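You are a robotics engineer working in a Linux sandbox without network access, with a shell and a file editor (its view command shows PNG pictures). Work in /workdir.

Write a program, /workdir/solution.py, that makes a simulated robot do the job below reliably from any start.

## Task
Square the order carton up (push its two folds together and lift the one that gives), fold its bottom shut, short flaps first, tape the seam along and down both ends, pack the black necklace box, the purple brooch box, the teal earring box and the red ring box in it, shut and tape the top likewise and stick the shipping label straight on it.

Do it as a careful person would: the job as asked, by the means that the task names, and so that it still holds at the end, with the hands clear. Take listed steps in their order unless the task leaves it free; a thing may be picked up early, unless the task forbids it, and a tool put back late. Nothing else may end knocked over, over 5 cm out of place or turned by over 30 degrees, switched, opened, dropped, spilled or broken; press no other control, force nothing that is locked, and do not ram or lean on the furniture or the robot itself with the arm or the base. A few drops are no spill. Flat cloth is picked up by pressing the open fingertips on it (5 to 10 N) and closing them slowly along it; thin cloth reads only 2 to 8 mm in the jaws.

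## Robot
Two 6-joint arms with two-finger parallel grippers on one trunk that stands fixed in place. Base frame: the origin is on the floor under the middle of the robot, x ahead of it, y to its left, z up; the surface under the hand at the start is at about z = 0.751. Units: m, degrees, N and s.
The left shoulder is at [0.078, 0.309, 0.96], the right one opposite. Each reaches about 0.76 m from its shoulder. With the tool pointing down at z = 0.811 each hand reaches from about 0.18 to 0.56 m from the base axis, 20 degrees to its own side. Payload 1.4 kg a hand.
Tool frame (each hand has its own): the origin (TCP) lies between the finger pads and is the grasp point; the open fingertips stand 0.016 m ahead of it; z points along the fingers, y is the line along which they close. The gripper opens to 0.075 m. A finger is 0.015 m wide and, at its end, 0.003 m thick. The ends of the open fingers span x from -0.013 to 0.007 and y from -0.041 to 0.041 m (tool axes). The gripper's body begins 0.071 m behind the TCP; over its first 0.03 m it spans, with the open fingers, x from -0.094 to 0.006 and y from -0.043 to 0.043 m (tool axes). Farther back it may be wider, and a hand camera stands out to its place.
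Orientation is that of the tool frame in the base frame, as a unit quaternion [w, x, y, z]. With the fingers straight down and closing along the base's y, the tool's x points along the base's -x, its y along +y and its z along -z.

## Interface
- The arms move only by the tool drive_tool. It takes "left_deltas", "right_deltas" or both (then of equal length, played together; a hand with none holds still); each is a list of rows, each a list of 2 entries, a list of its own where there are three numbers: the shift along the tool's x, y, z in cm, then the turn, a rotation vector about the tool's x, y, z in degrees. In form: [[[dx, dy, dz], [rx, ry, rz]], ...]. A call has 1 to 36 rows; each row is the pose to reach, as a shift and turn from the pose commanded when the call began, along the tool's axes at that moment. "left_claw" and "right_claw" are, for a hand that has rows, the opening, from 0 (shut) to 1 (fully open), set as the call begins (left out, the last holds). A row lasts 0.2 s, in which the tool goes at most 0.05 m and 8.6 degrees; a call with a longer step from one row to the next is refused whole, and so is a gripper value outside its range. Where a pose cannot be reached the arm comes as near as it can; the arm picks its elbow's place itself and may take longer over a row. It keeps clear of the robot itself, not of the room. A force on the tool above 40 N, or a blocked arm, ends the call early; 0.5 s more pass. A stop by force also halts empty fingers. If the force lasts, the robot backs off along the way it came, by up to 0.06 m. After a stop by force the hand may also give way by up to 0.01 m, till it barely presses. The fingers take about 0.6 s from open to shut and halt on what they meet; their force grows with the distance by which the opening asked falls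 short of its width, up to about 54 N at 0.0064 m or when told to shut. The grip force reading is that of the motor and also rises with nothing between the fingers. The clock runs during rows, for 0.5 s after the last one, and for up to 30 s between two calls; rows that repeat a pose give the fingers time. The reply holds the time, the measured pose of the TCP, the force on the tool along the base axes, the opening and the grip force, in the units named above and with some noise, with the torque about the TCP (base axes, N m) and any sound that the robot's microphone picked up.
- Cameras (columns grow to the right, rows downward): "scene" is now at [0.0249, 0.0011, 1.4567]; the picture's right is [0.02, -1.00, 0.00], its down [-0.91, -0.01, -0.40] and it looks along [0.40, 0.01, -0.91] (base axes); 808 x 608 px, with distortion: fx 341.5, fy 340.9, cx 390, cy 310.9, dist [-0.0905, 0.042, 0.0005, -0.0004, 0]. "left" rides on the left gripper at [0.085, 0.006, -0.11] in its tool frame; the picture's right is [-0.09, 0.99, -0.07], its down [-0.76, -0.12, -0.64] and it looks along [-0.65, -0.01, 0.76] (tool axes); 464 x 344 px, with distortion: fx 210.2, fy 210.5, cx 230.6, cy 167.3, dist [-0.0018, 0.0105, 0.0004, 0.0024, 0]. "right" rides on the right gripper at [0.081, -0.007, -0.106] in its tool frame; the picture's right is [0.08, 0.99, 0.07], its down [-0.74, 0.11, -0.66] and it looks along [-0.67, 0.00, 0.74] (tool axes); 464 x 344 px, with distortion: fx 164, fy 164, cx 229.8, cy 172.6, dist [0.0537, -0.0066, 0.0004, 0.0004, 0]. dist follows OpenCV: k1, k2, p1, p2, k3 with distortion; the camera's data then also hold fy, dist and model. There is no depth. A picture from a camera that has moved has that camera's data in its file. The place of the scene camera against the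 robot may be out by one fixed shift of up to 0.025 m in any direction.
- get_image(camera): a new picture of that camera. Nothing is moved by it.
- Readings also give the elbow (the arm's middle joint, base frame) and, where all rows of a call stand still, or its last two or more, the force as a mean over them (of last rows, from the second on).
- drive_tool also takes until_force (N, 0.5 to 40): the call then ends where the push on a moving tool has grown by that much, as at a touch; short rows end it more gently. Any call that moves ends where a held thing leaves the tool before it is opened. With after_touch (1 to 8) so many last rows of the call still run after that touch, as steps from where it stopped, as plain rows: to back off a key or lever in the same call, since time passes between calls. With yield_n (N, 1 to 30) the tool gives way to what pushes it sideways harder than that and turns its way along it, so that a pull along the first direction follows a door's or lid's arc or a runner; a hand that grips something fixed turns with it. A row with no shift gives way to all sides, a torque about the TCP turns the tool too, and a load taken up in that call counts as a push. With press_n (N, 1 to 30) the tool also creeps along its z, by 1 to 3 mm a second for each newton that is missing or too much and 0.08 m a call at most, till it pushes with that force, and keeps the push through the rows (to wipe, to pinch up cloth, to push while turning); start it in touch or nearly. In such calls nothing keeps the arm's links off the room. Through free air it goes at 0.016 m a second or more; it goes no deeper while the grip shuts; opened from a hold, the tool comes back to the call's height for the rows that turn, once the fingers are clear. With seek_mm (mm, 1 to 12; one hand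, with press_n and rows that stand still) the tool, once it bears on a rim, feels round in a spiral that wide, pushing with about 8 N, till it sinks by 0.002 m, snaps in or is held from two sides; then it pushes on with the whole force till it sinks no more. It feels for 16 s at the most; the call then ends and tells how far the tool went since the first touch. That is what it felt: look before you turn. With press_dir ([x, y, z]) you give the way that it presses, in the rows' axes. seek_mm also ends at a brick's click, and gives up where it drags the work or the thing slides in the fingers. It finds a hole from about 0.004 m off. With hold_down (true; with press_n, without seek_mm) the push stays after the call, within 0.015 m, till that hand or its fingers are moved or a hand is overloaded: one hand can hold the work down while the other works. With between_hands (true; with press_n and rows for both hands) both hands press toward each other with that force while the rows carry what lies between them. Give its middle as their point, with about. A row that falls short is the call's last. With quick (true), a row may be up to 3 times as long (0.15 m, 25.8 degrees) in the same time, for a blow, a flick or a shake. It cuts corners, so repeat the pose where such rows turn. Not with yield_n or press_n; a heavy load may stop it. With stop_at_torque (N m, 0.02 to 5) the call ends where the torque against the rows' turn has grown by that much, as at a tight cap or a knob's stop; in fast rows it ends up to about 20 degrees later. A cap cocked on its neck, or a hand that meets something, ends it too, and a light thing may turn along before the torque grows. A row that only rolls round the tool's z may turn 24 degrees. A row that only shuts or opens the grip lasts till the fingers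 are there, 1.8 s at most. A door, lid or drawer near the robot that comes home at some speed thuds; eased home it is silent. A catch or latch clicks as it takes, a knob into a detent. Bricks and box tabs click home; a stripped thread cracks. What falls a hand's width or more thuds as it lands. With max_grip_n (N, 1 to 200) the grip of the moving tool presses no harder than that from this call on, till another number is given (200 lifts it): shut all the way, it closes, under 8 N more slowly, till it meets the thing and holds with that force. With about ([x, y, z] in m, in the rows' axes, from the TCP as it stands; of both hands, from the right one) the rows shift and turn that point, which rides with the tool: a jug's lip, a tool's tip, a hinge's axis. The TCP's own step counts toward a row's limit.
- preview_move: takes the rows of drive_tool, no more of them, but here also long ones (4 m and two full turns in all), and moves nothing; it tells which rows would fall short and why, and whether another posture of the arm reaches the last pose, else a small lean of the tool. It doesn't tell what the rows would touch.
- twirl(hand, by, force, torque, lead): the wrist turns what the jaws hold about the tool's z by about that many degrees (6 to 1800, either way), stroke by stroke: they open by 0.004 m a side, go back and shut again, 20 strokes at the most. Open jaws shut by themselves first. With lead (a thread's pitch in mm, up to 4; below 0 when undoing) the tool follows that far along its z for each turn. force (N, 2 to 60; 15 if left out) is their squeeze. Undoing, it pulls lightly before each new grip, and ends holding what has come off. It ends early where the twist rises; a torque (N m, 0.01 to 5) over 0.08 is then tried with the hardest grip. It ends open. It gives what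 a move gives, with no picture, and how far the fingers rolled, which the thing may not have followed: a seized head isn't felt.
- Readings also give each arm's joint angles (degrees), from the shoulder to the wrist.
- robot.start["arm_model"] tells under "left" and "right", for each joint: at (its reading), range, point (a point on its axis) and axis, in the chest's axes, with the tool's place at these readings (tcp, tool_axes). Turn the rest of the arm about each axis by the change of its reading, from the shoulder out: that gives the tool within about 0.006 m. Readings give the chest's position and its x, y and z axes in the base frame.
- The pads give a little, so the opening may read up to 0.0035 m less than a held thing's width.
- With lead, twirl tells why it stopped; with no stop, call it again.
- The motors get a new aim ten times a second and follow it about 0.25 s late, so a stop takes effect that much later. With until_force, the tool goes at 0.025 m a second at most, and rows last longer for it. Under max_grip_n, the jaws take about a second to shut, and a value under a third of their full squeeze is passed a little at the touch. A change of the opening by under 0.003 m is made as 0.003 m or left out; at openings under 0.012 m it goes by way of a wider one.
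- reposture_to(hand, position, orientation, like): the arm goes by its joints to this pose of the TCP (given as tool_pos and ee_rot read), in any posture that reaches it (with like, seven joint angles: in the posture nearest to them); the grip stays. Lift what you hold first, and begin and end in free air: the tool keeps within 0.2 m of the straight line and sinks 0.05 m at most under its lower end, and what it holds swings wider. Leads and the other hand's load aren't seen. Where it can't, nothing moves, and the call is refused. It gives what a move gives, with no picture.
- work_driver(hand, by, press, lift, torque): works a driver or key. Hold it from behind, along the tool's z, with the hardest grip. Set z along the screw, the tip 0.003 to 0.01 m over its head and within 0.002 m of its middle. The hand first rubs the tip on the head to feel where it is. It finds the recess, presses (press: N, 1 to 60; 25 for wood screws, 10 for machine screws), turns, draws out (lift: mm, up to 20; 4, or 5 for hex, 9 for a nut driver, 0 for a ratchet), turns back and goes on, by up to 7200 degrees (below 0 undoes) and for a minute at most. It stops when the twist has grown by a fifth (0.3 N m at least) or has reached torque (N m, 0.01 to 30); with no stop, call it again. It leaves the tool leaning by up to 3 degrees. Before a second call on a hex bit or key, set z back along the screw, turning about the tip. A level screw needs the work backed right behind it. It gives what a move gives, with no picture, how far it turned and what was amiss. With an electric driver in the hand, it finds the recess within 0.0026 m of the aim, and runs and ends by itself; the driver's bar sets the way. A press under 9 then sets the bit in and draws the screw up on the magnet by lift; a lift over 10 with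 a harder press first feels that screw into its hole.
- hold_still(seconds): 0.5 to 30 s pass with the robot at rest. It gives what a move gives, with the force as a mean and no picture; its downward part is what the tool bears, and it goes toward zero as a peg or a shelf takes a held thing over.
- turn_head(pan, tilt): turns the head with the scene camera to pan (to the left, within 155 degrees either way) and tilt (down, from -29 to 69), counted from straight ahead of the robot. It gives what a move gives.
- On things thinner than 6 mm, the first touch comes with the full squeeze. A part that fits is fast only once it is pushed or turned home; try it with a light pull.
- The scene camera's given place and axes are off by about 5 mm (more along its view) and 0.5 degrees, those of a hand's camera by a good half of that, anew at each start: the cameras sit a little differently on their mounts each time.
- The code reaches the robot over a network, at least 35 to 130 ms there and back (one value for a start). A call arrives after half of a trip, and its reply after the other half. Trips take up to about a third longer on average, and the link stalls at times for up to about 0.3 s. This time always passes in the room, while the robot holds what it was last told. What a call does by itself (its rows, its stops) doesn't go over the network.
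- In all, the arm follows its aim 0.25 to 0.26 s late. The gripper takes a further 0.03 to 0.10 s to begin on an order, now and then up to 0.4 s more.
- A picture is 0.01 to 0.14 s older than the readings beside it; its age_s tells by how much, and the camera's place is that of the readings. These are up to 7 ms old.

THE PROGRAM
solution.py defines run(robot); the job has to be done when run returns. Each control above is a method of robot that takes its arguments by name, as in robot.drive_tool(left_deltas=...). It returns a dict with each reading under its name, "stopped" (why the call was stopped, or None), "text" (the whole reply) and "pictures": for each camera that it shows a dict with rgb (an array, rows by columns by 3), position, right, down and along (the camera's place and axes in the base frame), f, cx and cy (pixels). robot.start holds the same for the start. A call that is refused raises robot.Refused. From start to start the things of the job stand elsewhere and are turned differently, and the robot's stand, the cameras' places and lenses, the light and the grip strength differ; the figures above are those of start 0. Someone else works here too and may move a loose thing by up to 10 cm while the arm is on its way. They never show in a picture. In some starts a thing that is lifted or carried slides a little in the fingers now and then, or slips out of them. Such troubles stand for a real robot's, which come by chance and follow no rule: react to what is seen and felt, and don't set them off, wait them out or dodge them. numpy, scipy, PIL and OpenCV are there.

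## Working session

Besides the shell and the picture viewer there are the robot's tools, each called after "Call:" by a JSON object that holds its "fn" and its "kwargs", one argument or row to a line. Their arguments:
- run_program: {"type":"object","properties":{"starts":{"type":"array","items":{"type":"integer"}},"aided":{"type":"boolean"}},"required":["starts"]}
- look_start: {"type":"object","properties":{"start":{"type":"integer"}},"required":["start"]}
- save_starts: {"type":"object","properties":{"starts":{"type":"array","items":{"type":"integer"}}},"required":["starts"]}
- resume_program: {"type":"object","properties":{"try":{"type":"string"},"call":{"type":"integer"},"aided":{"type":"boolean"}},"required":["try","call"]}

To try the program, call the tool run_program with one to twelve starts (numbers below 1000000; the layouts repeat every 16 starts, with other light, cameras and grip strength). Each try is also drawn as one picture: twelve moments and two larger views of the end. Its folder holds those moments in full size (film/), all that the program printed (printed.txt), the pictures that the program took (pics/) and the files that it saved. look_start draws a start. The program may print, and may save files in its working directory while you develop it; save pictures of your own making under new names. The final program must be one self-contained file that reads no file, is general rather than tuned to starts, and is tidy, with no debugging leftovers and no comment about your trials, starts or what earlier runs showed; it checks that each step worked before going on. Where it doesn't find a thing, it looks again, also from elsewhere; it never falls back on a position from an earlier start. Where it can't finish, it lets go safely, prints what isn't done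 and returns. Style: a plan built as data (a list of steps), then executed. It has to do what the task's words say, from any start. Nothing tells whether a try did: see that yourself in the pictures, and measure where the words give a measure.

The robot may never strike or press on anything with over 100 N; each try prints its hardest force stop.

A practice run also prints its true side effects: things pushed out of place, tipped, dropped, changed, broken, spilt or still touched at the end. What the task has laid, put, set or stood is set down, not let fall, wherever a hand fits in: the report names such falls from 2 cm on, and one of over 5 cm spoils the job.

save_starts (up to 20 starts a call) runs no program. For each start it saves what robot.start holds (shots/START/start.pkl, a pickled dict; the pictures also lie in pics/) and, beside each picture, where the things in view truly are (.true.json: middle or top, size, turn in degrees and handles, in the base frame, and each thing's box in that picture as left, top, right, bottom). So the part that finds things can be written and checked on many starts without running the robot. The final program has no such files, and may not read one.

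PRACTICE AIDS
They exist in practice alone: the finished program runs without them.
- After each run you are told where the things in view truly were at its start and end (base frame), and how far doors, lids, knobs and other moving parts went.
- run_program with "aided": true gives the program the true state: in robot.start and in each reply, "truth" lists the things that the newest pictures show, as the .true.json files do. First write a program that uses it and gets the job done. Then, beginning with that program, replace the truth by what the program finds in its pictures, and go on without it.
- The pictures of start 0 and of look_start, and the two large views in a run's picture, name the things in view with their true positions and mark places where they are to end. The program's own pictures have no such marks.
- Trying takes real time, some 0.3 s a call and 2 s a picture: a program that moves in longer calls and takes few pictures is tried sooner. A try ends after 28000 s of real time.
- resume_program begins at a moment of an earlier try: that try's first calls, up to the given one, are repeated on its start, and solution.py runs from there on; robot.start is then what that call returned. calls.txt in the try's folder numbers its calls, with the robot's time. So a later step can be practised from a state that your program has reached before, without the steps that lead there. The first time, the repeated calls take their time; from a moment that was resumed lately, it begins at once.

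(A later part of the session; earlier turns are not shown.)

View /workdir/v/starts0.png

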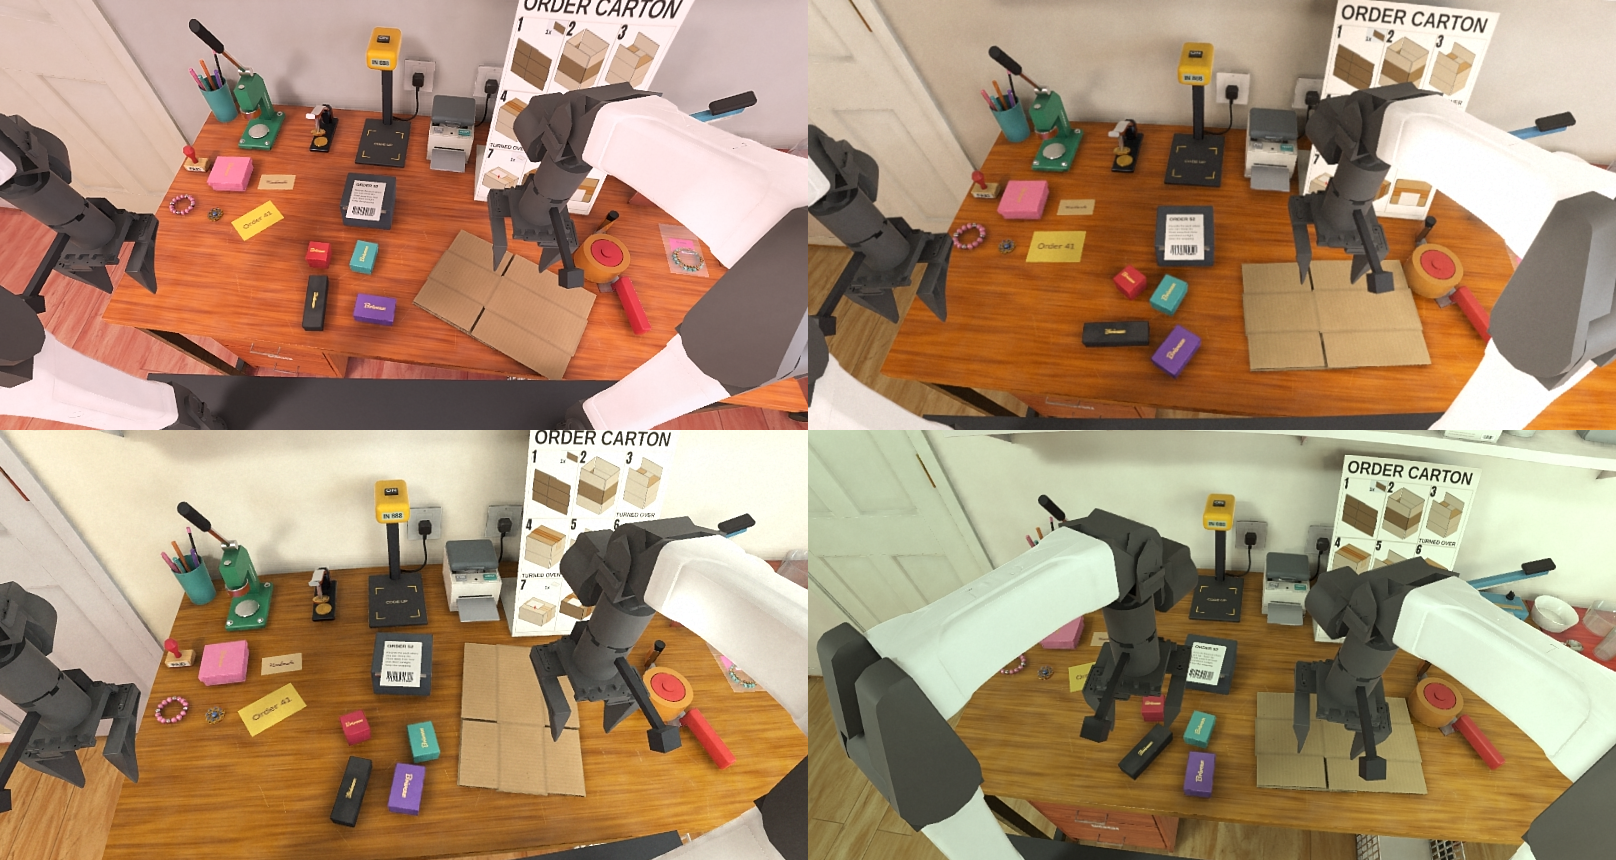

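View /workdir/v/starts1.png

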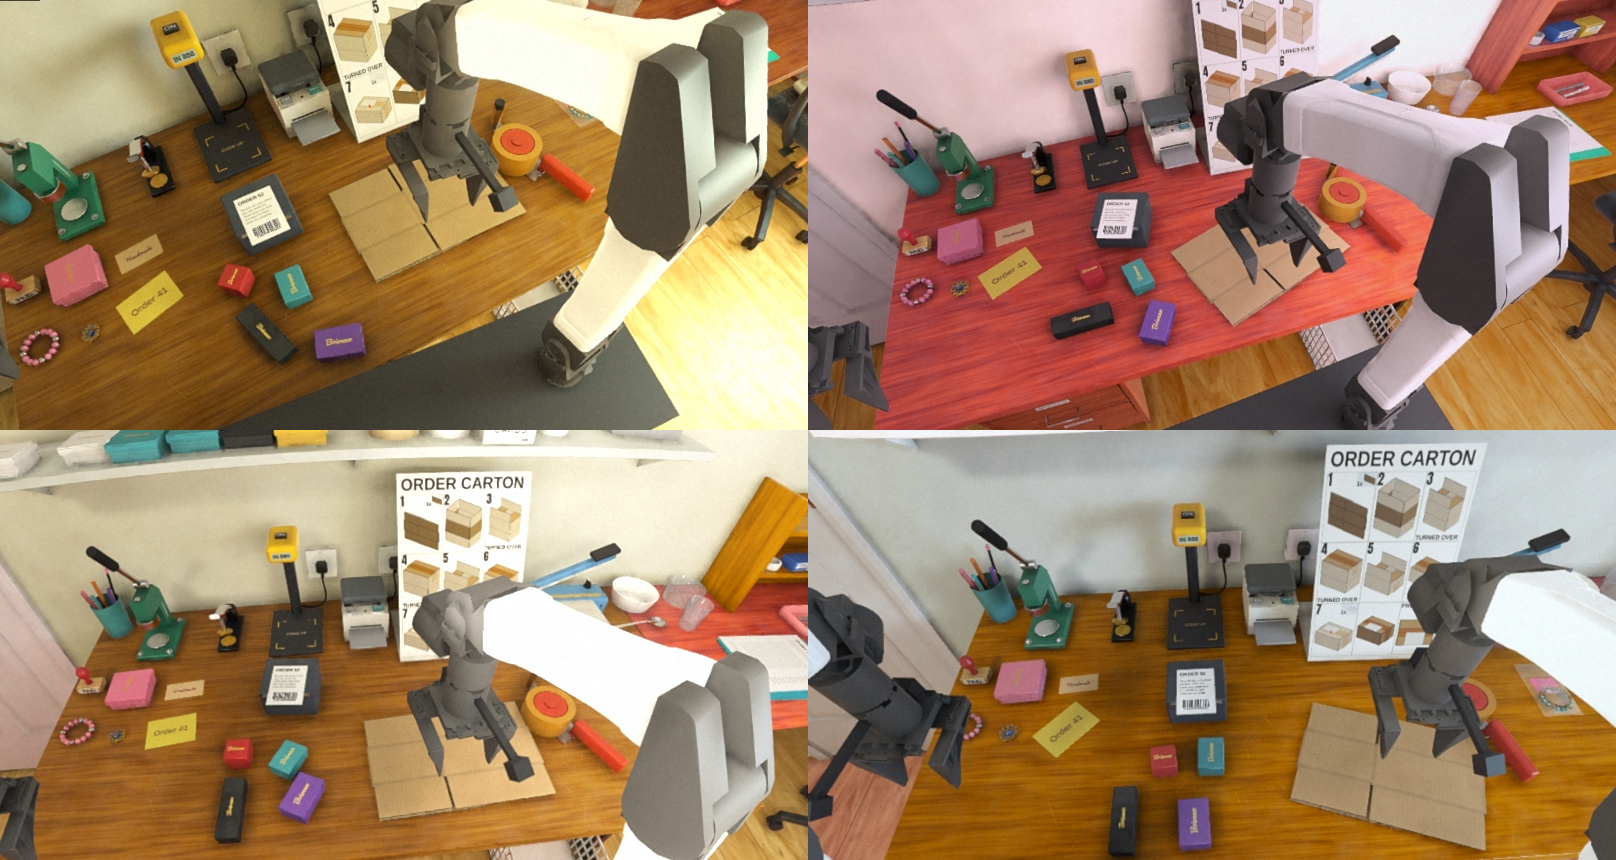

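View /workdir/v/starts2.png

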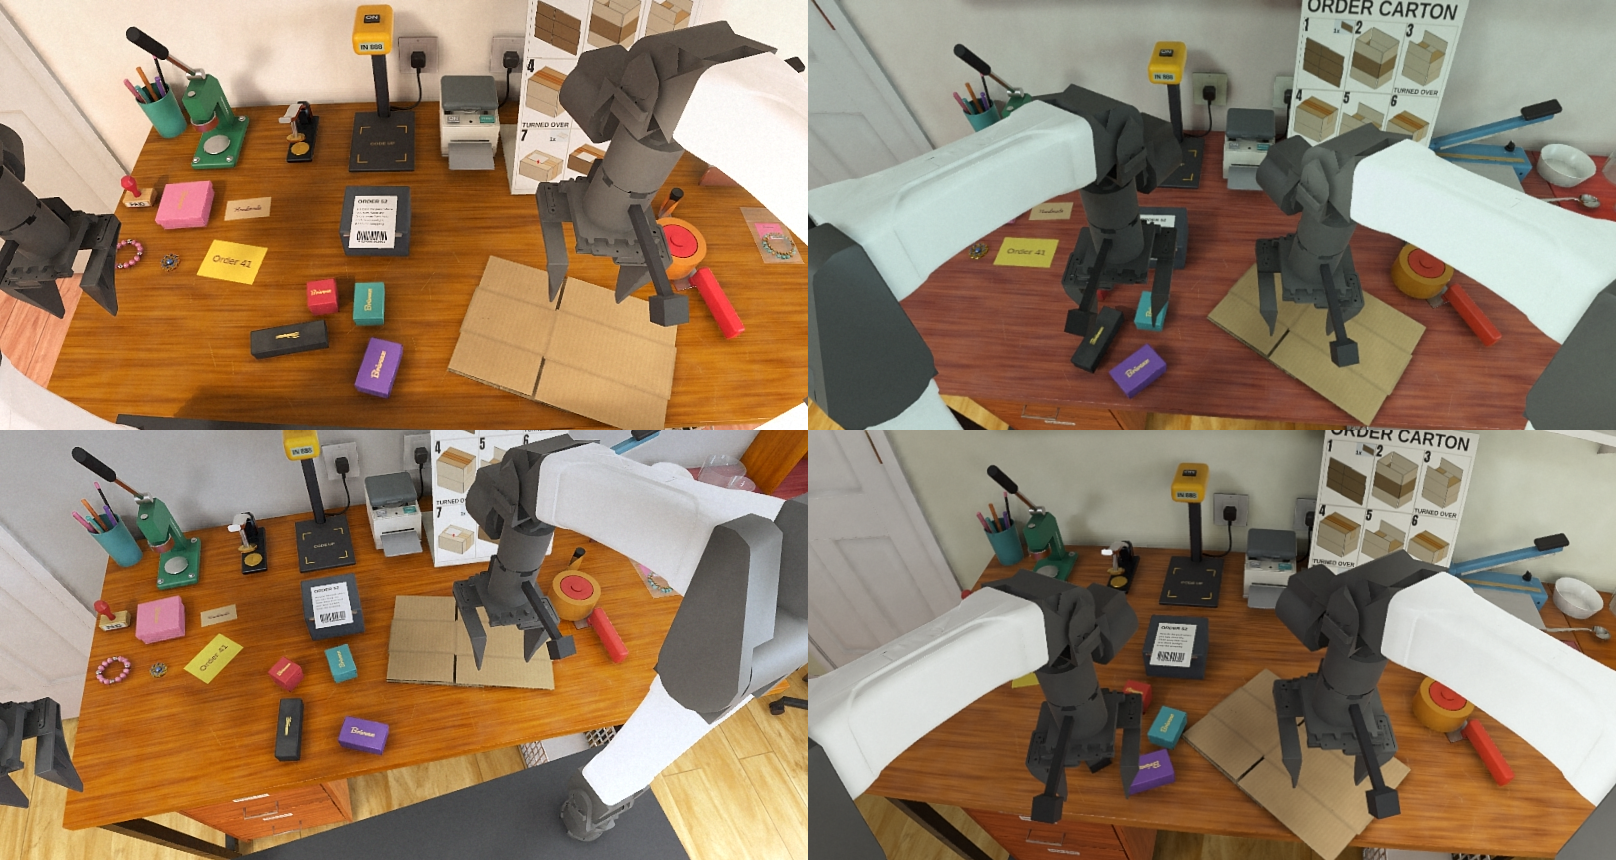

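View /workdir/v/starts3.png

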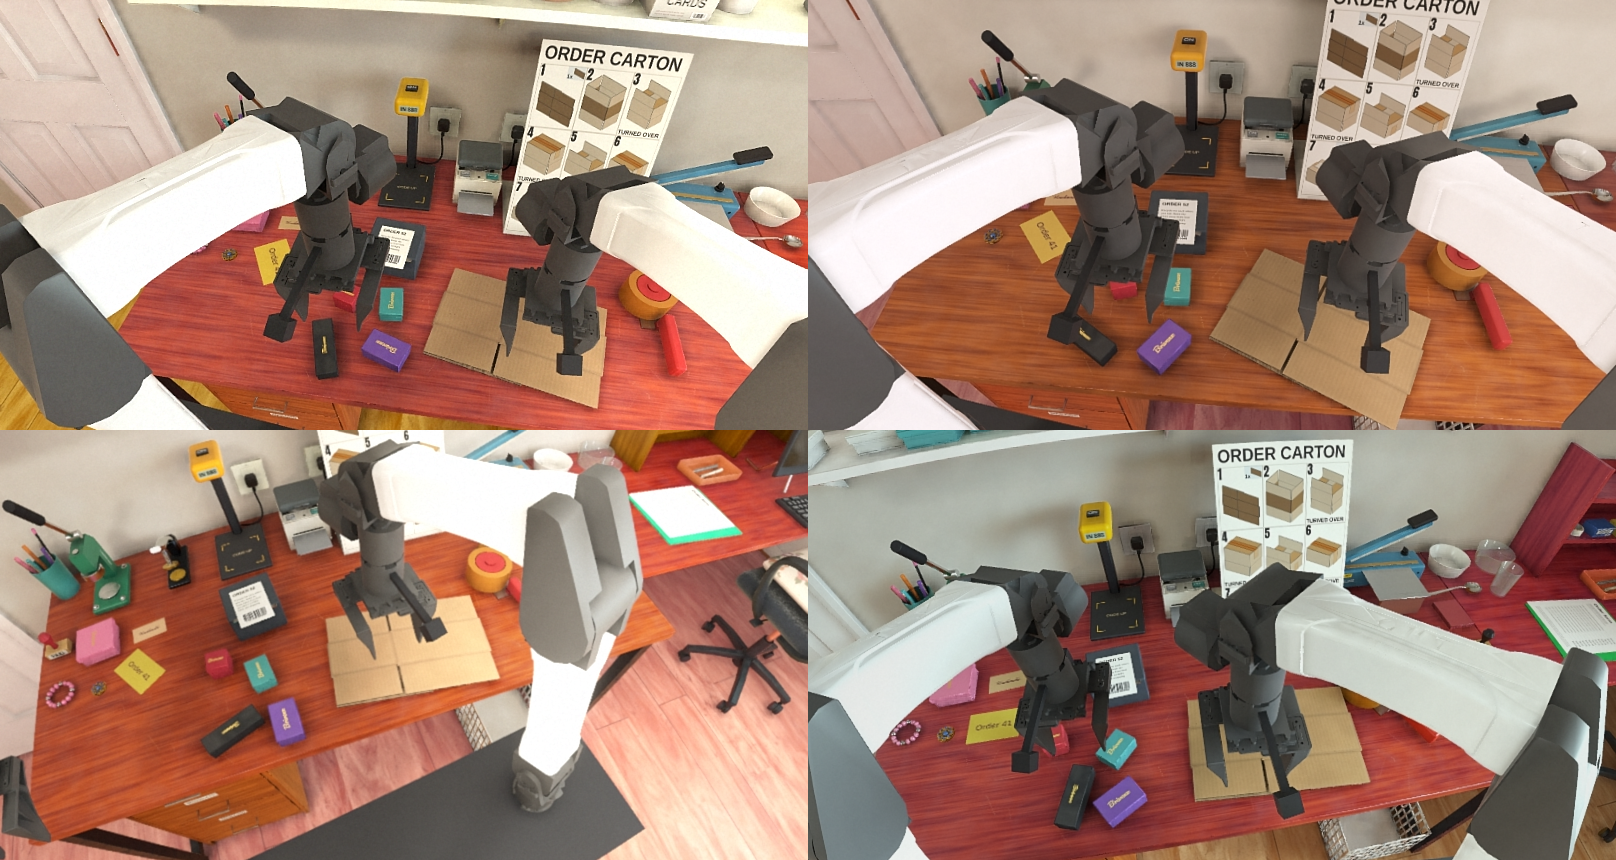

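```bash
mkdir -p /workdir/dev && cd /workdir && cat > dev/kin.py <<'E'
import numpy as np
from scipy.spatial.transform import Rotation as Rot


def unit(v):
    v = np.asarray(v, float)
    return v / np.linalg.norm(v)


def turn(axis, deg):
    """Rotation matrix about an axis."""
    x, y, z = unit(axis)
    k = np.array([[0, -z, y], [z, 0, -x], [-y, x, 0]])
    a = np.radians(deg)
    return np.eye(3) + np.sin(a) * k + (1 - np.cos(a)) * k @ k


def frame(z, x=None, y=None):
    """Tool axes (as columns) from the fingers' direction and one more axis."""
    z = unit(z)
    if x is None:
        x = np.cross(y, z)
    x = unit(np.asarray(x, float) - np.dot(x, z) * z)
    return np.column_stack([x, np.cross(z, x), z])


def from_quat(q):
    return Rot.from_quat([q[1], q[2], q[3], q[0]]).as_matrix()


def to_quat(R):
    x, y, z, w = Rot.from_matrix(R).as_quat()
    return [float(w), float(x), float(y), float(z)]


def rotvec(R):
    return np.degrees(Rot.from_matrix(R).as_rotvec())


def from_rotvec(v):
    return Rot.from_rotvec(np.radians(v)).as_matrix()


class ArmModel:
    def __init__(self, m, chest):
        keep = [0, 1, 3, 4, 5, 6]
        self.at = np.array(m['at'])[keep]
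        self.range = np.array(m['range'])[keep]
        self.point = np.array(m['point'])[keep] + chest
        self.axis = np.array([unit(m['axis'][i]) for i in keep])
        self.tcp = np.array(m['tcp']) + chest
        self.R = np.array(m['tool_axes']).T

    def chain(self, q):
        R, t = np.eye(3), np.zeros(3)
        pts, axes = [], []
        for p, a, d in zip(self.point, self.axis, np.asarray(q) - self.at):
            pts.append(R @ p + t)
            axes.append(R @ a)
            Q = turn(a, d)
            t = t + R @ (p - Q @ p)
            R = R @ Q
        return R @ self.tcp + t, R @ self.R, np.array(pts), np.array(axes)

    def ik(self, p, R, q0=None, it=60):
        q = np.array(self.at if q0 is None else q0, float)
        for _ in range(it):
            c, C, pts, axes = self.chain(q)
            e = np.r_[p - c, 0.2 * np.radians(rotvec(R @ C.T))]
            if np.linalg.norm(e) < 2e-4:
                break
            J = np.vstack([np.cross(axes, c - pts).T, 0.2 * axes.T])
            dq = np.degrees(J.T @ np.linalg.solve(J @ J.T + 1e-4 * np.eye(6), e))
            q = np.clip(q + dq * min(1, 25 / np.abs(dq).max()), self.range[:, 0], self.range[:, 1])
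        return q, np.linalg.norm(e)
E
cat > /tmp/k.py <<'E'
import sys; sys.path.insert(0,'dev')
from kin import *
import pickle
np.set_printoptions(precision=4,suppress=True,linewidth=150)
for s in (0,3,9):
  st=pickle.load(open(f'shots/{s}/start.pkl','rb'))
  for h in ('left','right'):
    m=ArmModel(st['arm_model'][h],np.array(st['chest position']))
    c,C,pts,axes=m.chain([0,0,90,0,90,0])
    print(s,h,c,C.ravel());print(np.c_[pts,axes])
E
python3 /tmp/k.py
```

```text
0 left [0.5654 0.3003 1.2403] [-0.     -0.      1.     -0.      1.     -0.0001 -1.     -0.      0.    ]
[[ 0.0601  0.3002  0.9193  0.      0.     -1.    ]
 [ 0.08    0.3002  0.9602 -0.      1.      0.    ]
 [ 0.0801  0.3002  1.2242 -0.      1.     -0.    ]
 [ 0.3251  0.3002  1.2842 -0.      1.      0.    ]
 [ 0.3991  0.3002  1.3238 -0.0001 -0.      1.    ]
 [ 0.4344  0.3002  1.2842 -1.      0.0001 -0.    ]]
0 right [ 0.5654 -0.2999  1.2402] [ 0.  0.  1.  0.  1. -0. -1.  0.  0.]
[[ 0.0601 -0.2998  0.9193  0.      0.      1.    ]
 [ 0.0801 -0.2998  0.9602  0.      1.      0.    ]
 [ 0.0801 -0.2998  1.2242  0.      1.      0.    ]
 [ 0.3251 -0.2998  1.2842  0.      1.     -0.    ]
 [ 0.3991 -0.2998  1.3237  0.     -0.     -1.    ]
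 [ 0.4344 -0.2999  1.2842  1.     -0.      0.    ]]
3 left [0.5653 0.3001 1.2397] [-0.0001 -0.0001  1.      0.0001  1.      0.0001 -1.      0.0001 -0.0001]
[[ 0.06    0.3001  0.9189  0.      0.     -1.    ]
 [ 0.08    0.3001  0.9598 -0.      1.      0.    ]
 [ 0.08    0.3001  1.2239 -0.      1.     -0.    ]
 [ 0.325   0.3001  1.2838 -0.      1.     -0.    ]
 [ 0.399   0.3001  1.3232  0.0001  0.      1.    ]
 [ 0.4343  0.3001  1.2837 -1.     -0.0001  0.0001]]
3 right [ 0.5653 -0.2999  1.2398] [-0.0001 -0.      1.     -0.      1.      0.0001 -1.     -0.     -0.    ]
[[ 0.06   -0.2999  0.9189  0.      0.      1.    ]
 [ 0.08   -0.2999  0.9598 -0.0001  1.      0.    ]
 [ 0.08   -0.2998  1.2238 -0.0001  1.      0.    ]
 [ 0.325  -0.2999  1.2838 -0.0001  1.     -0.    ]
 [ 0.3991 -0.2998  1.3233 -0.0001 -0.     -1.    ]
 [ 0.4343 -0.2999  1.2838  1.      0.0001 -0.    ]]
9 left [0.5654 0.3003 1.2398] [-0.     -0.0001  1.      0.      1.      0.0001 -1.      0.     -0.    ]
[[ 0.06    0.3002  0.9189  0.      0.     -1.    ]
 [ 0.08    0.3002  0.9598 -0.      1.      0.    ]
 [ 0.08    0.3002  1.2238 -0.      1.      0.    ]
 [ 0.325   0.3002  1.2838 -0.      1.     -0.    ]
 [ 0.3991  0.3002  1.3233  0.0001  0.      1.    ]
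 [ 0.4343  0.3002  1.2838 -1.     -0.0001  0.    ]]
9 right [ 0.5653 -0.2998  1.2398] [ 0.0001  0.      1.      0.      1.     -0.     -1.      0.      0.    ]
[[ 0.06   -0.2998  0.9189  0.      0.      1.    ]
 [ 0.08   -0.2997  0.9598 -0.      1.      0.    ]
 [ 0.08   -0.2997  1.2238 -0.      1.     -0.    ]
 [ 0.325  -0.2998  1.2838 -0.      1.      0.    ]
 [ 0.399  -0.2998  1.3233  0.      0.     -1.    ]
 [ 0.4344 -0.2998  1.2837  1.     -0.      0.    ]]
```

```bash
cd /workdir && cat > dev/kin.py <<'E'
import math

import cv2
import numpy as np
from scipy.spatial.transform import Rotation as Rot

X, Y, Z = np.eye(3)
HANDS = ("left", "right")


def unit(v):
    v = np.asarray(v, float)
    return v / np.linalg.norm(v)


def turn(axis, deg):
    """Rotation matrix about an axis."""
    x, y, z = unit(axis)
    k = np.array([[0, -z, y], [z, 0, -x], [-y, x, 0]])
    a = math.radians(deg)
    return np.eye(3) + math.sin(a) * k + (1 - math.cos(a)) * k @ k


def frame(z, x=None, y=None):
    """Tool axes (as columns) from the fingers' direction and one more axis."""
    z = unit(z)
    if x is None:
        x = np.cross(y, z)
    x = unit(np.asarray(x, float) - np.dot(x, z) * z)
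    return np.column_stack([x, np.cross(z, x), z])


def from_quat(q):
    return Rot.from_quat([q[1], q[2], q[3], q[0]]).as_matrix()


def to_quat(R):
    x, y, z, w = Rot.from_matrix(R).as_quat()
    return [float(w), float(x), float(y), float(z)]


def rotvec(R):
    return np.degrees(Rot.from_matrix(R).as_rotvec())


def from_rotvec(v):
    return Rot.from_rotvec(np.radians(v)).as_matrix()


class Kinematics:
    """Closed-form model of one arm. Joints: yaw, shoulder, elbow, pitch, swing, roll."""

    UPPER, FORE, BEND = 0.264, math.hypot(0.245, 0.06), math.degrees(math.atan2(0.06, 0.245))
    OUT, WRIST, TOOL = 0.02, 0.074, np.array([0.044, 0.0, 0.1663])
    R0 = np.array([[0.0, 0, 1], [0, 1, 0], [-1, 0, 0]])
    LOW = np.array([-148.0, -88, 2, -88, -88, -118])
    HIGH = np.array([148.0, 118, 175, 88, 88, 118])

    def __init__(self, hand):
        self.side = 1 if hand == "left" else -1
        self.base = np.array([0.06, 0.3 * self.side, 0.96])

    def from_reading(self, j):
        s = self.side
        return np.array([-s * j[0], j[1], j[3], j[4], s * (j[5] - 90), -s * j[6]])

    def links(self, q):
        """Shoulder, elbow, pitch joint, wrist centre, TCP and the tool's axes."""
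        A = turn(Z, q[0])
        shoulder = self.base + A[:, 0] * self.OUT
        elbow = shoulder + A @ turn(Y, q[1])[:, 2] * self.UPPER
        pitch = elbow + A @ turn(Y, q[1] + q[2] - self.BEND)[:, 2] * self.FORE
        B = A @ turn(Y, q[1] + q[2] - 90 + q[3])
        wrist = pitch + B[:, 0] * self.WRIST
        R = B @ turn(Z, q[4]) @ turn(X, q[5]) @ self.R0
        return shoulder, elbow, pitch, wrist, wrist + R @ self.TOOL, R

    def pose(self, q):
        return self.links(q)[4:]

    def joints(self, p, R):
        """Joint angles for a pose, or None where the arm is too short."""
        w = p - R @ self.TOOL - self.base
        yaw = math.atan2(w[1], w[0])
        c, s = math.cos(yaw), math.sin(yaw)
        M = np.array([[c, s, 0], [-s, c, 0], [0, 0, 1]]) @ R @ self.R0.T
        swing = math.asin(max(-1, min(1, M[1, 0])))
        phi = math.atan2(-M[2, 0], M[0, 0])
        roll = math.atan2(-M[1, 2], M[1, 1])
        r = math.hypot(w[0], w[1]) - self.OUT - self.WRIST * math.cos(phi)
        h = w[2] + self.WRIST * math.sin(phi)
        k = (r * r + h * h - self.UPPER ** 2 - self.FORE ** 2) / (2 * self.UPPER * self.FORE)
        if abs(k) >= 1:
            return None
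        e = math.acos(k)
        shoulder = math.atan2(r, h) - math.atan2(self.FORE * math.sin(e), self.UPPER + self.FORE * k)
        q = np.degrees([yaw, shoulder, e, phi, swing, roll])
        q[2] += self.BEND
        q[3] = (q[3] - q[1] - q[2] + 270) % 360 - 180
        return q

    def margin(self, p, R):
        """Degrees that the tightest joint has to spare; below zero the pose is out of reach."""
        q = self.joints(p, R)
        if q is None:
            return -90.0
        return float(min((q - self.LOW).min(), (self.HIGH - q).min(), (q[2] - self.BEND) / 2))
E
cat > /tmp/k.py <<'E'
import sys; sys.path.insert(0,'dev')
from kin import *
import pickle
np.set_printoptions(precision=4,suppress=True,linewidth=150)
for s in (0,3,9):
  st=pickle.load(open(f'shots/{s}/start.pkl','rb'))
  for h in ('left','right'):
    k=Kinematics(h)
    q=k.from_reading(st[h+'_joint angles'])
    p,R=k.pose(q)
    print(q,k.joints(np.array(st[h+'_tool_pos']),from_quat(st[h+'_ee_rot'])),p-st[h+'_tool_pos'])
E
python3 /tmp/k.py
cat > dev/exp1.py <<'E'

import os, time, pickle
class Arm:
    def __init__(s, hand, r):
        s.hand=hand; s.kin=Kinematics(hand); s.read(r); s.cp,s.cR=s.p.copy(),s.R.copy()
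    def read(s,r):
        s.p=np.array(r[s.hand+'_tool_pos']); s.R=from_quat(r[s.hand+'_ee_rot']); s.f=np.array(r[s.hand+'_wrist_force'])
def run(robot):
    print(os.getcwd(), [a for a in dir(robot) if not a.startswith('_')])
    A={h:Arm(h,robot.start) for h in HANDS}
    def go(h,p,R):
        a=A[h]; p=np.array(p,float)
        q0=a.kin.joints(a.cp,a.cR); q1=a.kin.joints(p,R)
        print('go',h,p,'margin',a.kin.margin(p,R))
        if a.kin.margin(p,R)<0: return
        n=2
        while True:
            P=[a.kin.pose(q0+(q1-q0)*i/n) for i in range(n+1)]
            if all(np.linalg.norm(u[0]-v[0])<0.03 and np.linalg.norm(rotvec(u[1].T@v[1]))<7 for u,v in zip(P,P[1:])): break
            n+=1
        P=P[1:]+[P[-1]]*2
        rows=[[list(100*a.cR.T@(u-a.cp)),list(rotvec(a.cR.T@V))] for u,V in P]
        t=time.time()
        r=robot.drive_tool(**{h+'_deltas':rows})
        a.cp,a.cR=p,R; a.read(r)
        print('  dt',round(time.time()-t,2),'err',np.round(1000*(a.p-p),1),np.round(rotvec(a.R@R.T),1),a.f,r['stopped'],list(r.get('pictures',{})))
        return r
    D=frame(-Z,-X)
    r=go('right',[0.15,-0.55,1.05],turn(Z,-60)@D)
    print(r['text']); print(r.keys())
    go('left',[0.15,0.55,1.05],turn(Z,60)@D)
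    r=robot.turn_head(pan=-20,tilt=40); print(r['text'])
    t=time.time();r=robot.get_image(camera='scene');print(time.time()-t, r['text'],r.keys())
    robot.turn_head(pan=-15,tilt=58)
    r=robot.get_image(camera='scene')
    for t in r['truth']: print(t)
    def look(h,target,d,yaw,pitch):
        R=turn(Z,yaw)@turn(Y,-pitch)@D
        p=np.array(target)-R@(np.array([0.083,0,-0.108])+d*unit([-0.25,0,0.95]))
        if go(h,p,R): robot.get_image(camera=h)
    look('right',[0.45,-0.5,0.78],0.25,0,0)
    look('right',[0.52,-0.48,0.78],0.2,0,10)
    look('right',[0.52,-0.48,0.78],0.2,-70,30)
    look('right',[0.45,-0.5,0.78],0.22,-80,45)
    look('right',[0.45,-0.5,0.78],0.3,0,0)
    look('right',[0.5,-0.5,0.78],0.22,60,20)
    look('right',[0.45,-0.3,0.78],0.3,0,0)
    look('right',[0.75,-0.36,0.95],0.27,0,70)
    look('right',[0.4,-0.25,0.76],0.3,0,0)
    look('right',[0.44,-0.11,0.76],0.2,-30,10)
    go('right',[0.3,-0.3,1.0],D)
    look('left',[0.57,0.06,0.82],0.25,-20,20)
    look('left',[0.55,0.06,0.82],0.2,-10,65)
    look('left',[0.57,0.06,0.82],0.22,-70,50)
E
cat dev/kin.py dev/exp1.py > solution.py
```

```text
[ 26.3   5.4 102.3  72.    0.6  26.2] [ 26.2734   5.5013 102.2561  72.0923   0.5646  26.1595] [0.0001 0.0003 0.0002]
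[15.  11.5 94.7 73.7  0.5 15. ] [14.9748 11.5733 94.7156 73.7034  0.4724 14.9748] [0.     0.0002 0.0004]
[-28.   11.   84.8  83.8  -0.5 -28. ] [-28.0337  11.0015  84.8453  83.7832  -0.4522 -27.9206] [ 0.0001 -0.0001  0.0002]
[31.4 16.1 84.5 79.3  0.4 31.1] [31.4369 16.1612 84.4311 79.3273  0.3533 31.0934] [-0.0001 -0.0001  0.0001]
[-28.3  10.7  91.2  77.7   0.4 -28.1] [-28.3281  10.7547  91.1283  77.7205   0.4728 -28.0973] [-0.0002  0.     -0.    ]
[34.9 22.6 81.6 76.5 -0.4 34.8] [34.8581 22.6214 81.5873 76.6255 -0.397  34.7464] [ 0.0002  0.0005 -0.    ]
```

Call:
{"fn": "run_program", "kwargs": {
  "starts": [0],
  "aided": true
}}

```text
start 0: the program crashed; ended at 0 s after 0 calls; force stops 0; side effects: none; picture: runs/002_start0/film.png
truly, at the start (base frame, m): black necklace box middle [0.35, 0.165, 0.765], turned 89.0 degrees; order carton inside top [0.371, -0.175, 0.827], turned -122.0 degrees; purple brooch box middle [0.334, 0.034, 0.767], turned 172.0 degrees; teal earring box middle [0.469, 0.064, 0.766], turned -102.0 degrees; red ring box middle [0.47, 0.169, 0.771], turned -96.0 degrees; shipping label middle [0.589, 0.061, 0.826], turned -97.0 degrees; order carton front bottom flap middle [0.335, -0.153, 0.753], turned to 0.0 degrees (shut 90.0, open 0.0); order carton back bottom flap middle [0.259, -0.276, 0.761], turned to 0.0 degrees (shut 90.0, open 0.0); order carton left bottom flap middle [0.355, -0.127, 0.759], turned to 0.0 degrees (shut 90.0, open 0.0); order carton back wall middle [0.331, -0.321, 0.761], turned to 178.0 degrees (shut 90.0, open 0.0); order carton left wall middle [0.424, -0.169, 0.759], turned to 2.0 degrees (shut 90.0, open 0.0); order carton front top flap middle [0.479, -0.241, 0.753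], turned to 0.0 degrees (shut 90.0, open 0.0); order carton left top flap middle [0.493, -0.212, 0.759], turned to 0.0 degrees (shut 90.0, open 0.0); order carton back top flap middle [0.403, -0.365, 0.761], turned to 0.0 degrees (shut 90.0, open 0.0); red tape gun middle [0.433, -0.507, 0.78], turned 7.0 degrees; order slip middle [0.59, 0.346, 0.752], turned -51.0 degrees
truly, at the end (base frame, m): black necklace box middle [0.35, 0.165, 0.765], turned 89.0 degrees; order carton inside top [0.371, -0.175, 0.827], turned -122.0 degrees; purple brooch box middle [0.334, 0.034, 0.767], turned 172.0 degrees; teal earring box middle [0.469, 0.064, 0.766], turned -102.0 degrees; red ring box middle [0.47, 0.169, 0.771], turned -96.0 degrees; shipping label middle [0.589, 0.061, 0.826], turned -97.0 degrees; order carton front bottom flap middle [0.335, -0.153, 0.753], turned to 0.0 degrees (shut 90.0, open 0.0); order carton back bottom flap middle [0.259, -0.276, 0.761], turned to 0.0 degrees (shut 90.0, open 0.0); order carton left bottom flap middle [0.355, -0.127, 0.759], turned to 0.0 degrees (shut 90.0, open 0.0); order carton back wall middle [0.331, -0.321, 0.761], turned to 178.0 degrees (shut 90.0, open 0.0); order carton left wall middle [0.424, -0.169, 0.759], turned to 2.0 degrees (shut 90.0, open 0.0); order carton front top flap middle [0.479, -0.241, 0.753], turned to 0.0 degrees (shut 90.0, open 0.0); order carton left top flap middle [0.493, -0.212, 0.759], turned to 0.0 degrees (shut 90.0, open 0.0); order carton back top flap middle [0.403, -0.365, 0.761], turned to 0.0 degrees (shut 90.0, open 0.0); red tape gun middle [0.433, -0.507, 0.78], turned 7.0 degrees; order slip middle [0.59, 0.346, 0.752], turned -51.0 degrees
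truly, parts that move: order carton front bottom flap turns from 90 (shut) to 0 (open) degrees: 0 at the start, 0 to 0 on the way, 0 at the end; order carton back bottom flap turns from 90 (shut) to 0 (open) degrees: 0 at the start, 0 to 0 on the way, 0 at the end; order carton left bottom flap turns from 90 (shut) to 0 (open) degrees: 0 at the start, 0 to 0 on the way, 0 at the end; order carton back wall turns from 90 (shut) to 0 (open) degrees: 178 at the start, 178 to 178 on the way, 178 at the end; order carton left wall turns from 90 (shut) to 0 (open) degrees: 2 at the start, 2 to 2 on the way, 2 at the end; order carton front top flap turns from 90 (shut) to 0 (open) degrees: 0 at the start, 0 to 0 on the way, 0 at the end; order carton left top flap turns from 90 (shut) to 0 (open) degrees: 0 at the start, 0 to 0 on the way, 0 at the end; order carton back top flap turns from 90 (shut) to 0 (open) degrees: 0 at the start, 0 to 0 on the way, 0 at the end
/workdir/runs/002_start0 ['Refused', 'start']
go right [ 0.15 -0.55  1.05] margin -4.47014508045595
Traceback (most recent call last):
  File "solution.py", line 137, in run
    print(r['text']); print(r.keys())
          ~^^^^^^^^
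TypeError: 'NoneType' object is not subscriptable
```

```bash
cd /workdir && sed -i 's/\[0.15,-0.55,1.05\],turn(Z,-60)@D/[0.15,-0.58,1.0],turn(Z,-70)@D/; s/\[0.15,0.55,1.05\],turn(Z,60)@D/[0.15,0.58,1.0],turn(Z,70)@D/' dev/exp1.py && cat > /tmp/k.py <<'E'
import sys; sys.path.insert(0,'dev')
from kin import *
np.set_printoptions(precision=3,suppress=True,linewidth=150)
D=frame(-Z,-X)
def look(h,target,d,yaw,pitch):
    R=turn(Z,yaw)@turn(Y,-pitch)@D
    p=np.array(target)-R@(np.array([0.083,0,-0.108])+d*unit([-0.25,0,0.95]))
    print(p,Kinematics(h).margin(p,R),Kinematics(h).joints(p,R))
print(Kinematics('right').margin(np.array([0.15,-0.58,1.0]),turn(Z,-70)@D))
for l in open('dev/exp1.py'):
    if l.startswith("    look("): exec(l.strip())
k=Kinematics('right')
for pitch in (-30,0,20,45,70,90):
  for roll in (0,):
    print('pitch',pitch)
    for z in (0.76,0.8,0.85,0.9,0.95,1.0,1.05,1.1):
        rs=[x for x in np.arange(0.08,0.9,0.01) if k.margin(np.array([x,-0.3,z]),turn(Y,-pitch)@D)>2]
        print('  ',z,(round(min(rs),2),round(max(rs),2)) if rs else None,end='')
    print()
E
python3 /tmp/k.py | sed 's/np.float64//g'
```

```text
6.080905908870818
[ 0.469 -0.5    0.914] -4.516633828177703 [-23.804  62.14   25.343  92.517   0.    -23.804]
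[ 0.537 -0.48   0.87 ] 4.4252700153382865 [-20.124  68.253  22.611  79.735   3.425 -19.842]
[ 0.515 -0.466  0.87 ] 31.95941908662551 [-15.715  39.362  77.68   44.333 -23.952  50.3  ]
[ 0.44  -0.446  0.873] 46.176737775835065 [ -9.43   22.49  107.587  31.522 -41.823  63.487]
[ 0.457 -0.5    0.962] -90.0 None
[ 0.495 -0.509  0.888] 10.201200946892982 [-27.522  52.104  49.196  77.799  19.981 -87.363]
[ 0.457 -0.3    0.962] 2.152946919254987 [ 0.    40.642 53.511 85.847  0.    -0.   ]
[ 0.611 -0.36   1.016] 44.062694434683756 [ -8.33   18.258 101.886  -9.948   7.824  -2.867]
[ 0.407 -0.25   0.942] 14.43375534866425 [ 7.294 27.493 78.941 73.566  0.     7.294]
[ 0.455 -0.118  0.85 ] 32.30781555355595 [23.191 40.538 78.376 55.055 -7.992 52.769]
[0.544 0.069 0.952] -90.0 None
[0.487 0.071 0.885] 47.986177691959554 [-34.741  21.269 127.014 -31.106  22.29  -11.02 ]
[0.548 0.119 0.908] 33.23008401517725 [-10.928  37.056  80.221  31.235 -41.081  47.012]
pitch -30
   0.76 ((0.08), (0.41))   0.8 ((0.08), (0.39))   0.85 ((0.08), (0.36))   0.9 ((0.08), (0.31))   0.95 ((0.15), (0.17))   1.0 None   1.05 None   1.1 None
pitch 0
   0.76 ((0.13), (0.55))   0.8 ((0.09), (0.54))   0.85 ((0.08), (0.53))   0.9 ((0.08), (0.5))   0.95 ((0.1), (0.47))   1.0 ((0.17), (0.39))   1.05 None   1.1 None
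pitch 20
   0.76 ((0.21), (0.63))   0.8 ((0.17), (0.63))   0.85 ((0.09), (0.61))   0.9 ((0.09), (0.6))   0.95 ((0.1), (0.58))   1.0 ((0.13), (0.55))   1.05 ((0.18), (0.5))   1.1 ((0.28), (0.4))
pitch 45
   0.76 ((0.32), (0.73))   0.8 ((0.31), (0.73))   0.85 ((0.25), (0.72))   0.9 ((0.18), (0.71))   0.95 ((0.15), (0.69))   1.0 ((0.15), (0.67))   1.05 ((0.15), (0.64))   1.1 ((0.15), (0.6))
pitch 70
   0.76 ((0.48), (0.8))   0.8 ((0.44), (0.8))   0.85 ((0.39), (0.8))   0.9 ((0.36), (0.8))   0.95 ((0.27), (0.79))   1.0 ((0.24), (0.78))   1.05 ((0.21), (0.76))   1.1 ((0.21), (0.73))
pitch 90
   0.76 ((0.65), (0.81))   0.8 ((0.64), (0.82))   0.85 ((0.6), (0.83))   0.9 ((0.54), (0.83))   0.95 ((0.41), (0.83))   1.0 ((0.37), (0.82))   1.05 ((0.29), (0.81))   1.1 ((0.25), (0.8))
```

```bash
cd /workdir && sed -i "s/look('right',\[0.45,-0.5,0.78\],0.25,0,0)/look('right',[0.45,-0.5,0.78],0.25,0,12)/; s/look('right',\[0.45,-0.5,0.78\],0.3,0,0)/look('right',[0.42,-0.5,0.78],0.3,0,15)/; s/0.25,-20,20)/0.25,-20,35)/" dev/exp1.py && cat dev/kin.py dev/exp1.py > solution.py
```

```text
(no output)
```

Call:
{"fn": "run_program", "kwargs": {
  "starts": [0],
  "aided": true
}}

```text
start 0: the program ran to its end; ended at 54 s after 33 calls; force stops 0; side effects: none; picture: runs/003_start0/film.png
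truly, at the start (base frame, m): black necklace box middle [0.35, 0.165, 0.765], turned 89.0 degrees; order carton inside top [0.371, -0.175, 0.827], turned -122.0 degrees; purple brooch box middle [0.334, 0.034, 0.767], turned 172.0 degrees; teal earring box middle [0.469, 0.064, 0.766], turned -102.0 degrees; red ring box middle [0.47, 0.169, 0.771], turned -96.0 degrees; shipping label middle [0.589, 0.061, 0.826], turned -97.0 degrees; order carton front bottom flap middle [0.335, -0.153, 0.753], turned to 0.0 degrees (shut 90.0, open 0.0); order carton back bottom flap middle [0.259, -0.276, 0.761], turned to 0.0 degrees (shut 90.0, open 0.0); order carton left bottom flap middle [0.355, -0.127, 0.759], turned to 0.0 degrees (shut 90.0, open 0.0); order carton back wall middle [0.331, -0.321, 0.761], turned to 178.0 degrees (shut 90.0, open 0.0); order carton left wall middle [0.424, -0.169, 0.759], turned to 2.0 degrees (shut 90.0, open 0.0); order carton front top flap middle [0.479, -0.241, 0.753], turned to 0.0 degrees (shut 90.0, open 0.0); order carton left top flap middle [0.493, -0.212, 0.759], turned to 0.0 degrees (shut 90.0, open 0.0); order carton back top flap middle [0.403, -0.365, 0.761], turned to 0.0 degrees (shut 90.0, open 0.0); red tape gun middle [0.433, -0.507, 0.78], turned 7.0 degrees; order slip middle [0.59, 0.346, 0.752], turned -51.0 degrees
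truly, at the end (base frame, m): order carton middle [0.407, -0.197, 0.753], turned -122.0 degrees; black necklace box middle [0.35, 0.165, 0.765], turned 89.0 degrees; order carton inside top [0.371, -0.175, 0.827], turned -122.0 degrees; purple brooch box middle [0.334, 0.034, 0.767], turned 172.0 degrees; teal earring box middle [0.469, 0.064, 0.766], turned -102.0 degrees; red ring box middle [0.47, 0.169, 0.771], turned -96.0 degrees; shipping label middle [0.589, 0.061, 0.826], turned -97.0 degrees; label feeder middle [0.615, 0.058, 0.789], turned -97.0 degrees; order carton back wall middle [0.331, -0.321, 0.761], turned to 178.0 degrees (shut 90.0, open 0.0); order carton back bottom flap middle [0.259, -0.276, 0.761], turned to 0.0 degrees (shut 90.0, open 0.0); order carton back top flap middle [0.403, -0.365, 0.761], turned to 0.0 degrees (shut 90.0, open 0.0); order slip middle [0.59, 0.346, 0.752], turned -51.0 degrees; order carton front bottom flap middle [0.335, -0.153, 0.753], turned to 0.0 degrees (shut 90.0, open 0.0); order carton left wall middle [0.424, -0.169, 0.759], turned to 2.0 degrees (shut 90.0, open 0.0); order carton left bottom flap middle [0.355, -0.127, 0.759], turned to 0.0 degrees (shut 90.0, open 0.0); order carton front top flap middle [0.479, -0.241, 0.753], turned to 0.0 degrees (shut 90.0, open 0.0)
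truly, parts that move: order carton front bottom flap turns from 90 (shut) to 0 (open) degrees: 0 at the start, 0 to 0 on the way, 0 at the end; order carton back bottom flap turns from 90 (shut) to 0 (open) degrees: 0 at the start, 0 to 0 on the way, 0 at the end; order carton left bottom flap turns from 90 (shut) to 0 (open) degrees: 0 at the start, 0 to 0 on the way, 0 at the end; order carton back wall turns from 90 (shut) to 0 (open) degrees: 178 at the start, 178 to 178 on the way, 178 at the end; order carton left wall turns from 90 (shut) to 0 (open) degrees: 2 at the start, 2 to 2 on the way, 2 at the end; order carton front top flap turns from 90 (shut) to 0 (open) degrees: 0 at the start, 0 to 0 on the way, 0 at the end; order carton left top flap turns from 90 (shut) to 0 (open) degrees: 0 at the start, 0 to 0 on the way, 0 at the end; order carton back top flap turns from 90 (shut) to 0 (open) degrees: 0 at the start, 0 to 0 on the way, 0 at the end
[0.276, -0.41, 0.759], 'now': 178.0, 'shut_open': [90.0, 0.0]}
{'name': 'order carton back bottom flap', 'centre': [0.259, -0.276, 0.761], 'handles': [[0.217, -0.29, 0.761]], 'moves': 'turns', 'axis': [-0.52, -0.85, 0.0], 'pivot': [0.291, -0.296, 0.761], 'now': 0.0, 'shut_open': [90.0, 0.0]}
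{'name': 'order carton back top flap', 'centre': [0.403, -0.365, 0.761], 'handles': [[0.427, -0.38, 0.761]], 'moves': 'turns', 'axis': [0.52, 0.85, 0.0], 'pivot': [0.371, -0.345, 0.761], 'now': 0.0, 'shut_open': [90.0, 0.0]}
go right [ 0.44114119 -0.5         0.91487411] margin 26.133627395576923
  dt 3.6 err [-4.8  0.9  1.8] [ 0.   0.4 -0.3] [-6.1  2.9 -1.8] None []
go right [ 0.53678151 -0.48        0.8696916 ] margin 4.4252700153382865
  dt 2.0 err [ 0.2 -0.4  5.6] [ 0.2 -1.   0.4] [-7.5  1.8 -0.5] None []
go right [ 0.51490155 -0.46599212  0.87002215] margin 31.95941908662551
  dt 2.99 err [-0.8 -0.2 -5.5] [0.7 0.6 0.4] [ 5.9 -2.5 -0.2] None []
go right [ 0.44045387 -0.44586122  0.87317396] margin 46.176737775835065
  dt 1.6 err [ 0.6 -0.7 -4.4] [1.  0.9 0.3] [ 5.9 -0.5  0. ] None []
go right [ 0.37928861 -0.5         0.95763836] margin 26.17393978036995
  dt 3.63 err [-0.8  0.2 -7.4] [ 0.   1.  -0.1] [ 1.2  0.6 -2.4] None []
go right [ 0.49477684 -0.50904677  0.88767728] margin 10.201200946892982
  dt 2.63 err [-2.7 -2.1  3.1] [-0.5 -0.2 -0.7] [-8.8  4.3 -1.9] None []
go right [ 0.45665201 -0.3         0.96212236] margin 2.152946919254987
  dt 3.0 err [ 3.2 -0.4 -4.8] [ 0.5 -0.1  0. ] [6.8 0.1 1.3] None []
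go right [ 0.61100992 -0.36        1.01579196] margin 44.062694434683756
  dt 3.07 err [ 1.1  1.1 -5.3] [ 0.3  0.8 -0.2] [ 5.2 -0.5  2.1] None []
go right [ 0.40665201 -0.25        0.94212236] margin 14.43375534866425
  dt 2.92 err [-0.9  0.6  1.7] [ 0.6 -0.2 -0.1] [-4.1 -0.6 -1.2] None []
go right [ 0.45453321 -0.11839075  0.8496916 ] margin 32.30781555355595
  dt 2.14 err [-3.4 -0.5  2.8] [0.3 0.5 0.4] [-5.2 -2.2 -0.7] None []
go right [ 0.3 -0.3  1. ] margin 7.990369088420493
  dt 2.87 err [ 3.8  1.  -0.8] [-0.3 -0.2 -0.1] [3.6 0.7 1.7] None []
go left [0.51281586 0.08081333 0.94069085] margin 33.1249274387019
  dt 6.58 err [-4.6  2.9  2.6] [-0.   0.3 -0.4] [-3.4  2.6 -0.3] None []
go left [0.48712437 0.07108667 0.88519159] margin 47.986177691959554
  dt 2.0 err [ 0.1  1.2 -5.7] [ 0.9  0.8 -0.2] [ 3.6 -1.3 -0.4] None []
go left [0.54849192 0.11909296 0.9080281 ] margin 33.23008401517725
  dt 3.68 err [-0.5 -1.   2.3] [ 0.1 -0.7  0.3] [-6.6 -0.1 -0.9] None []
```

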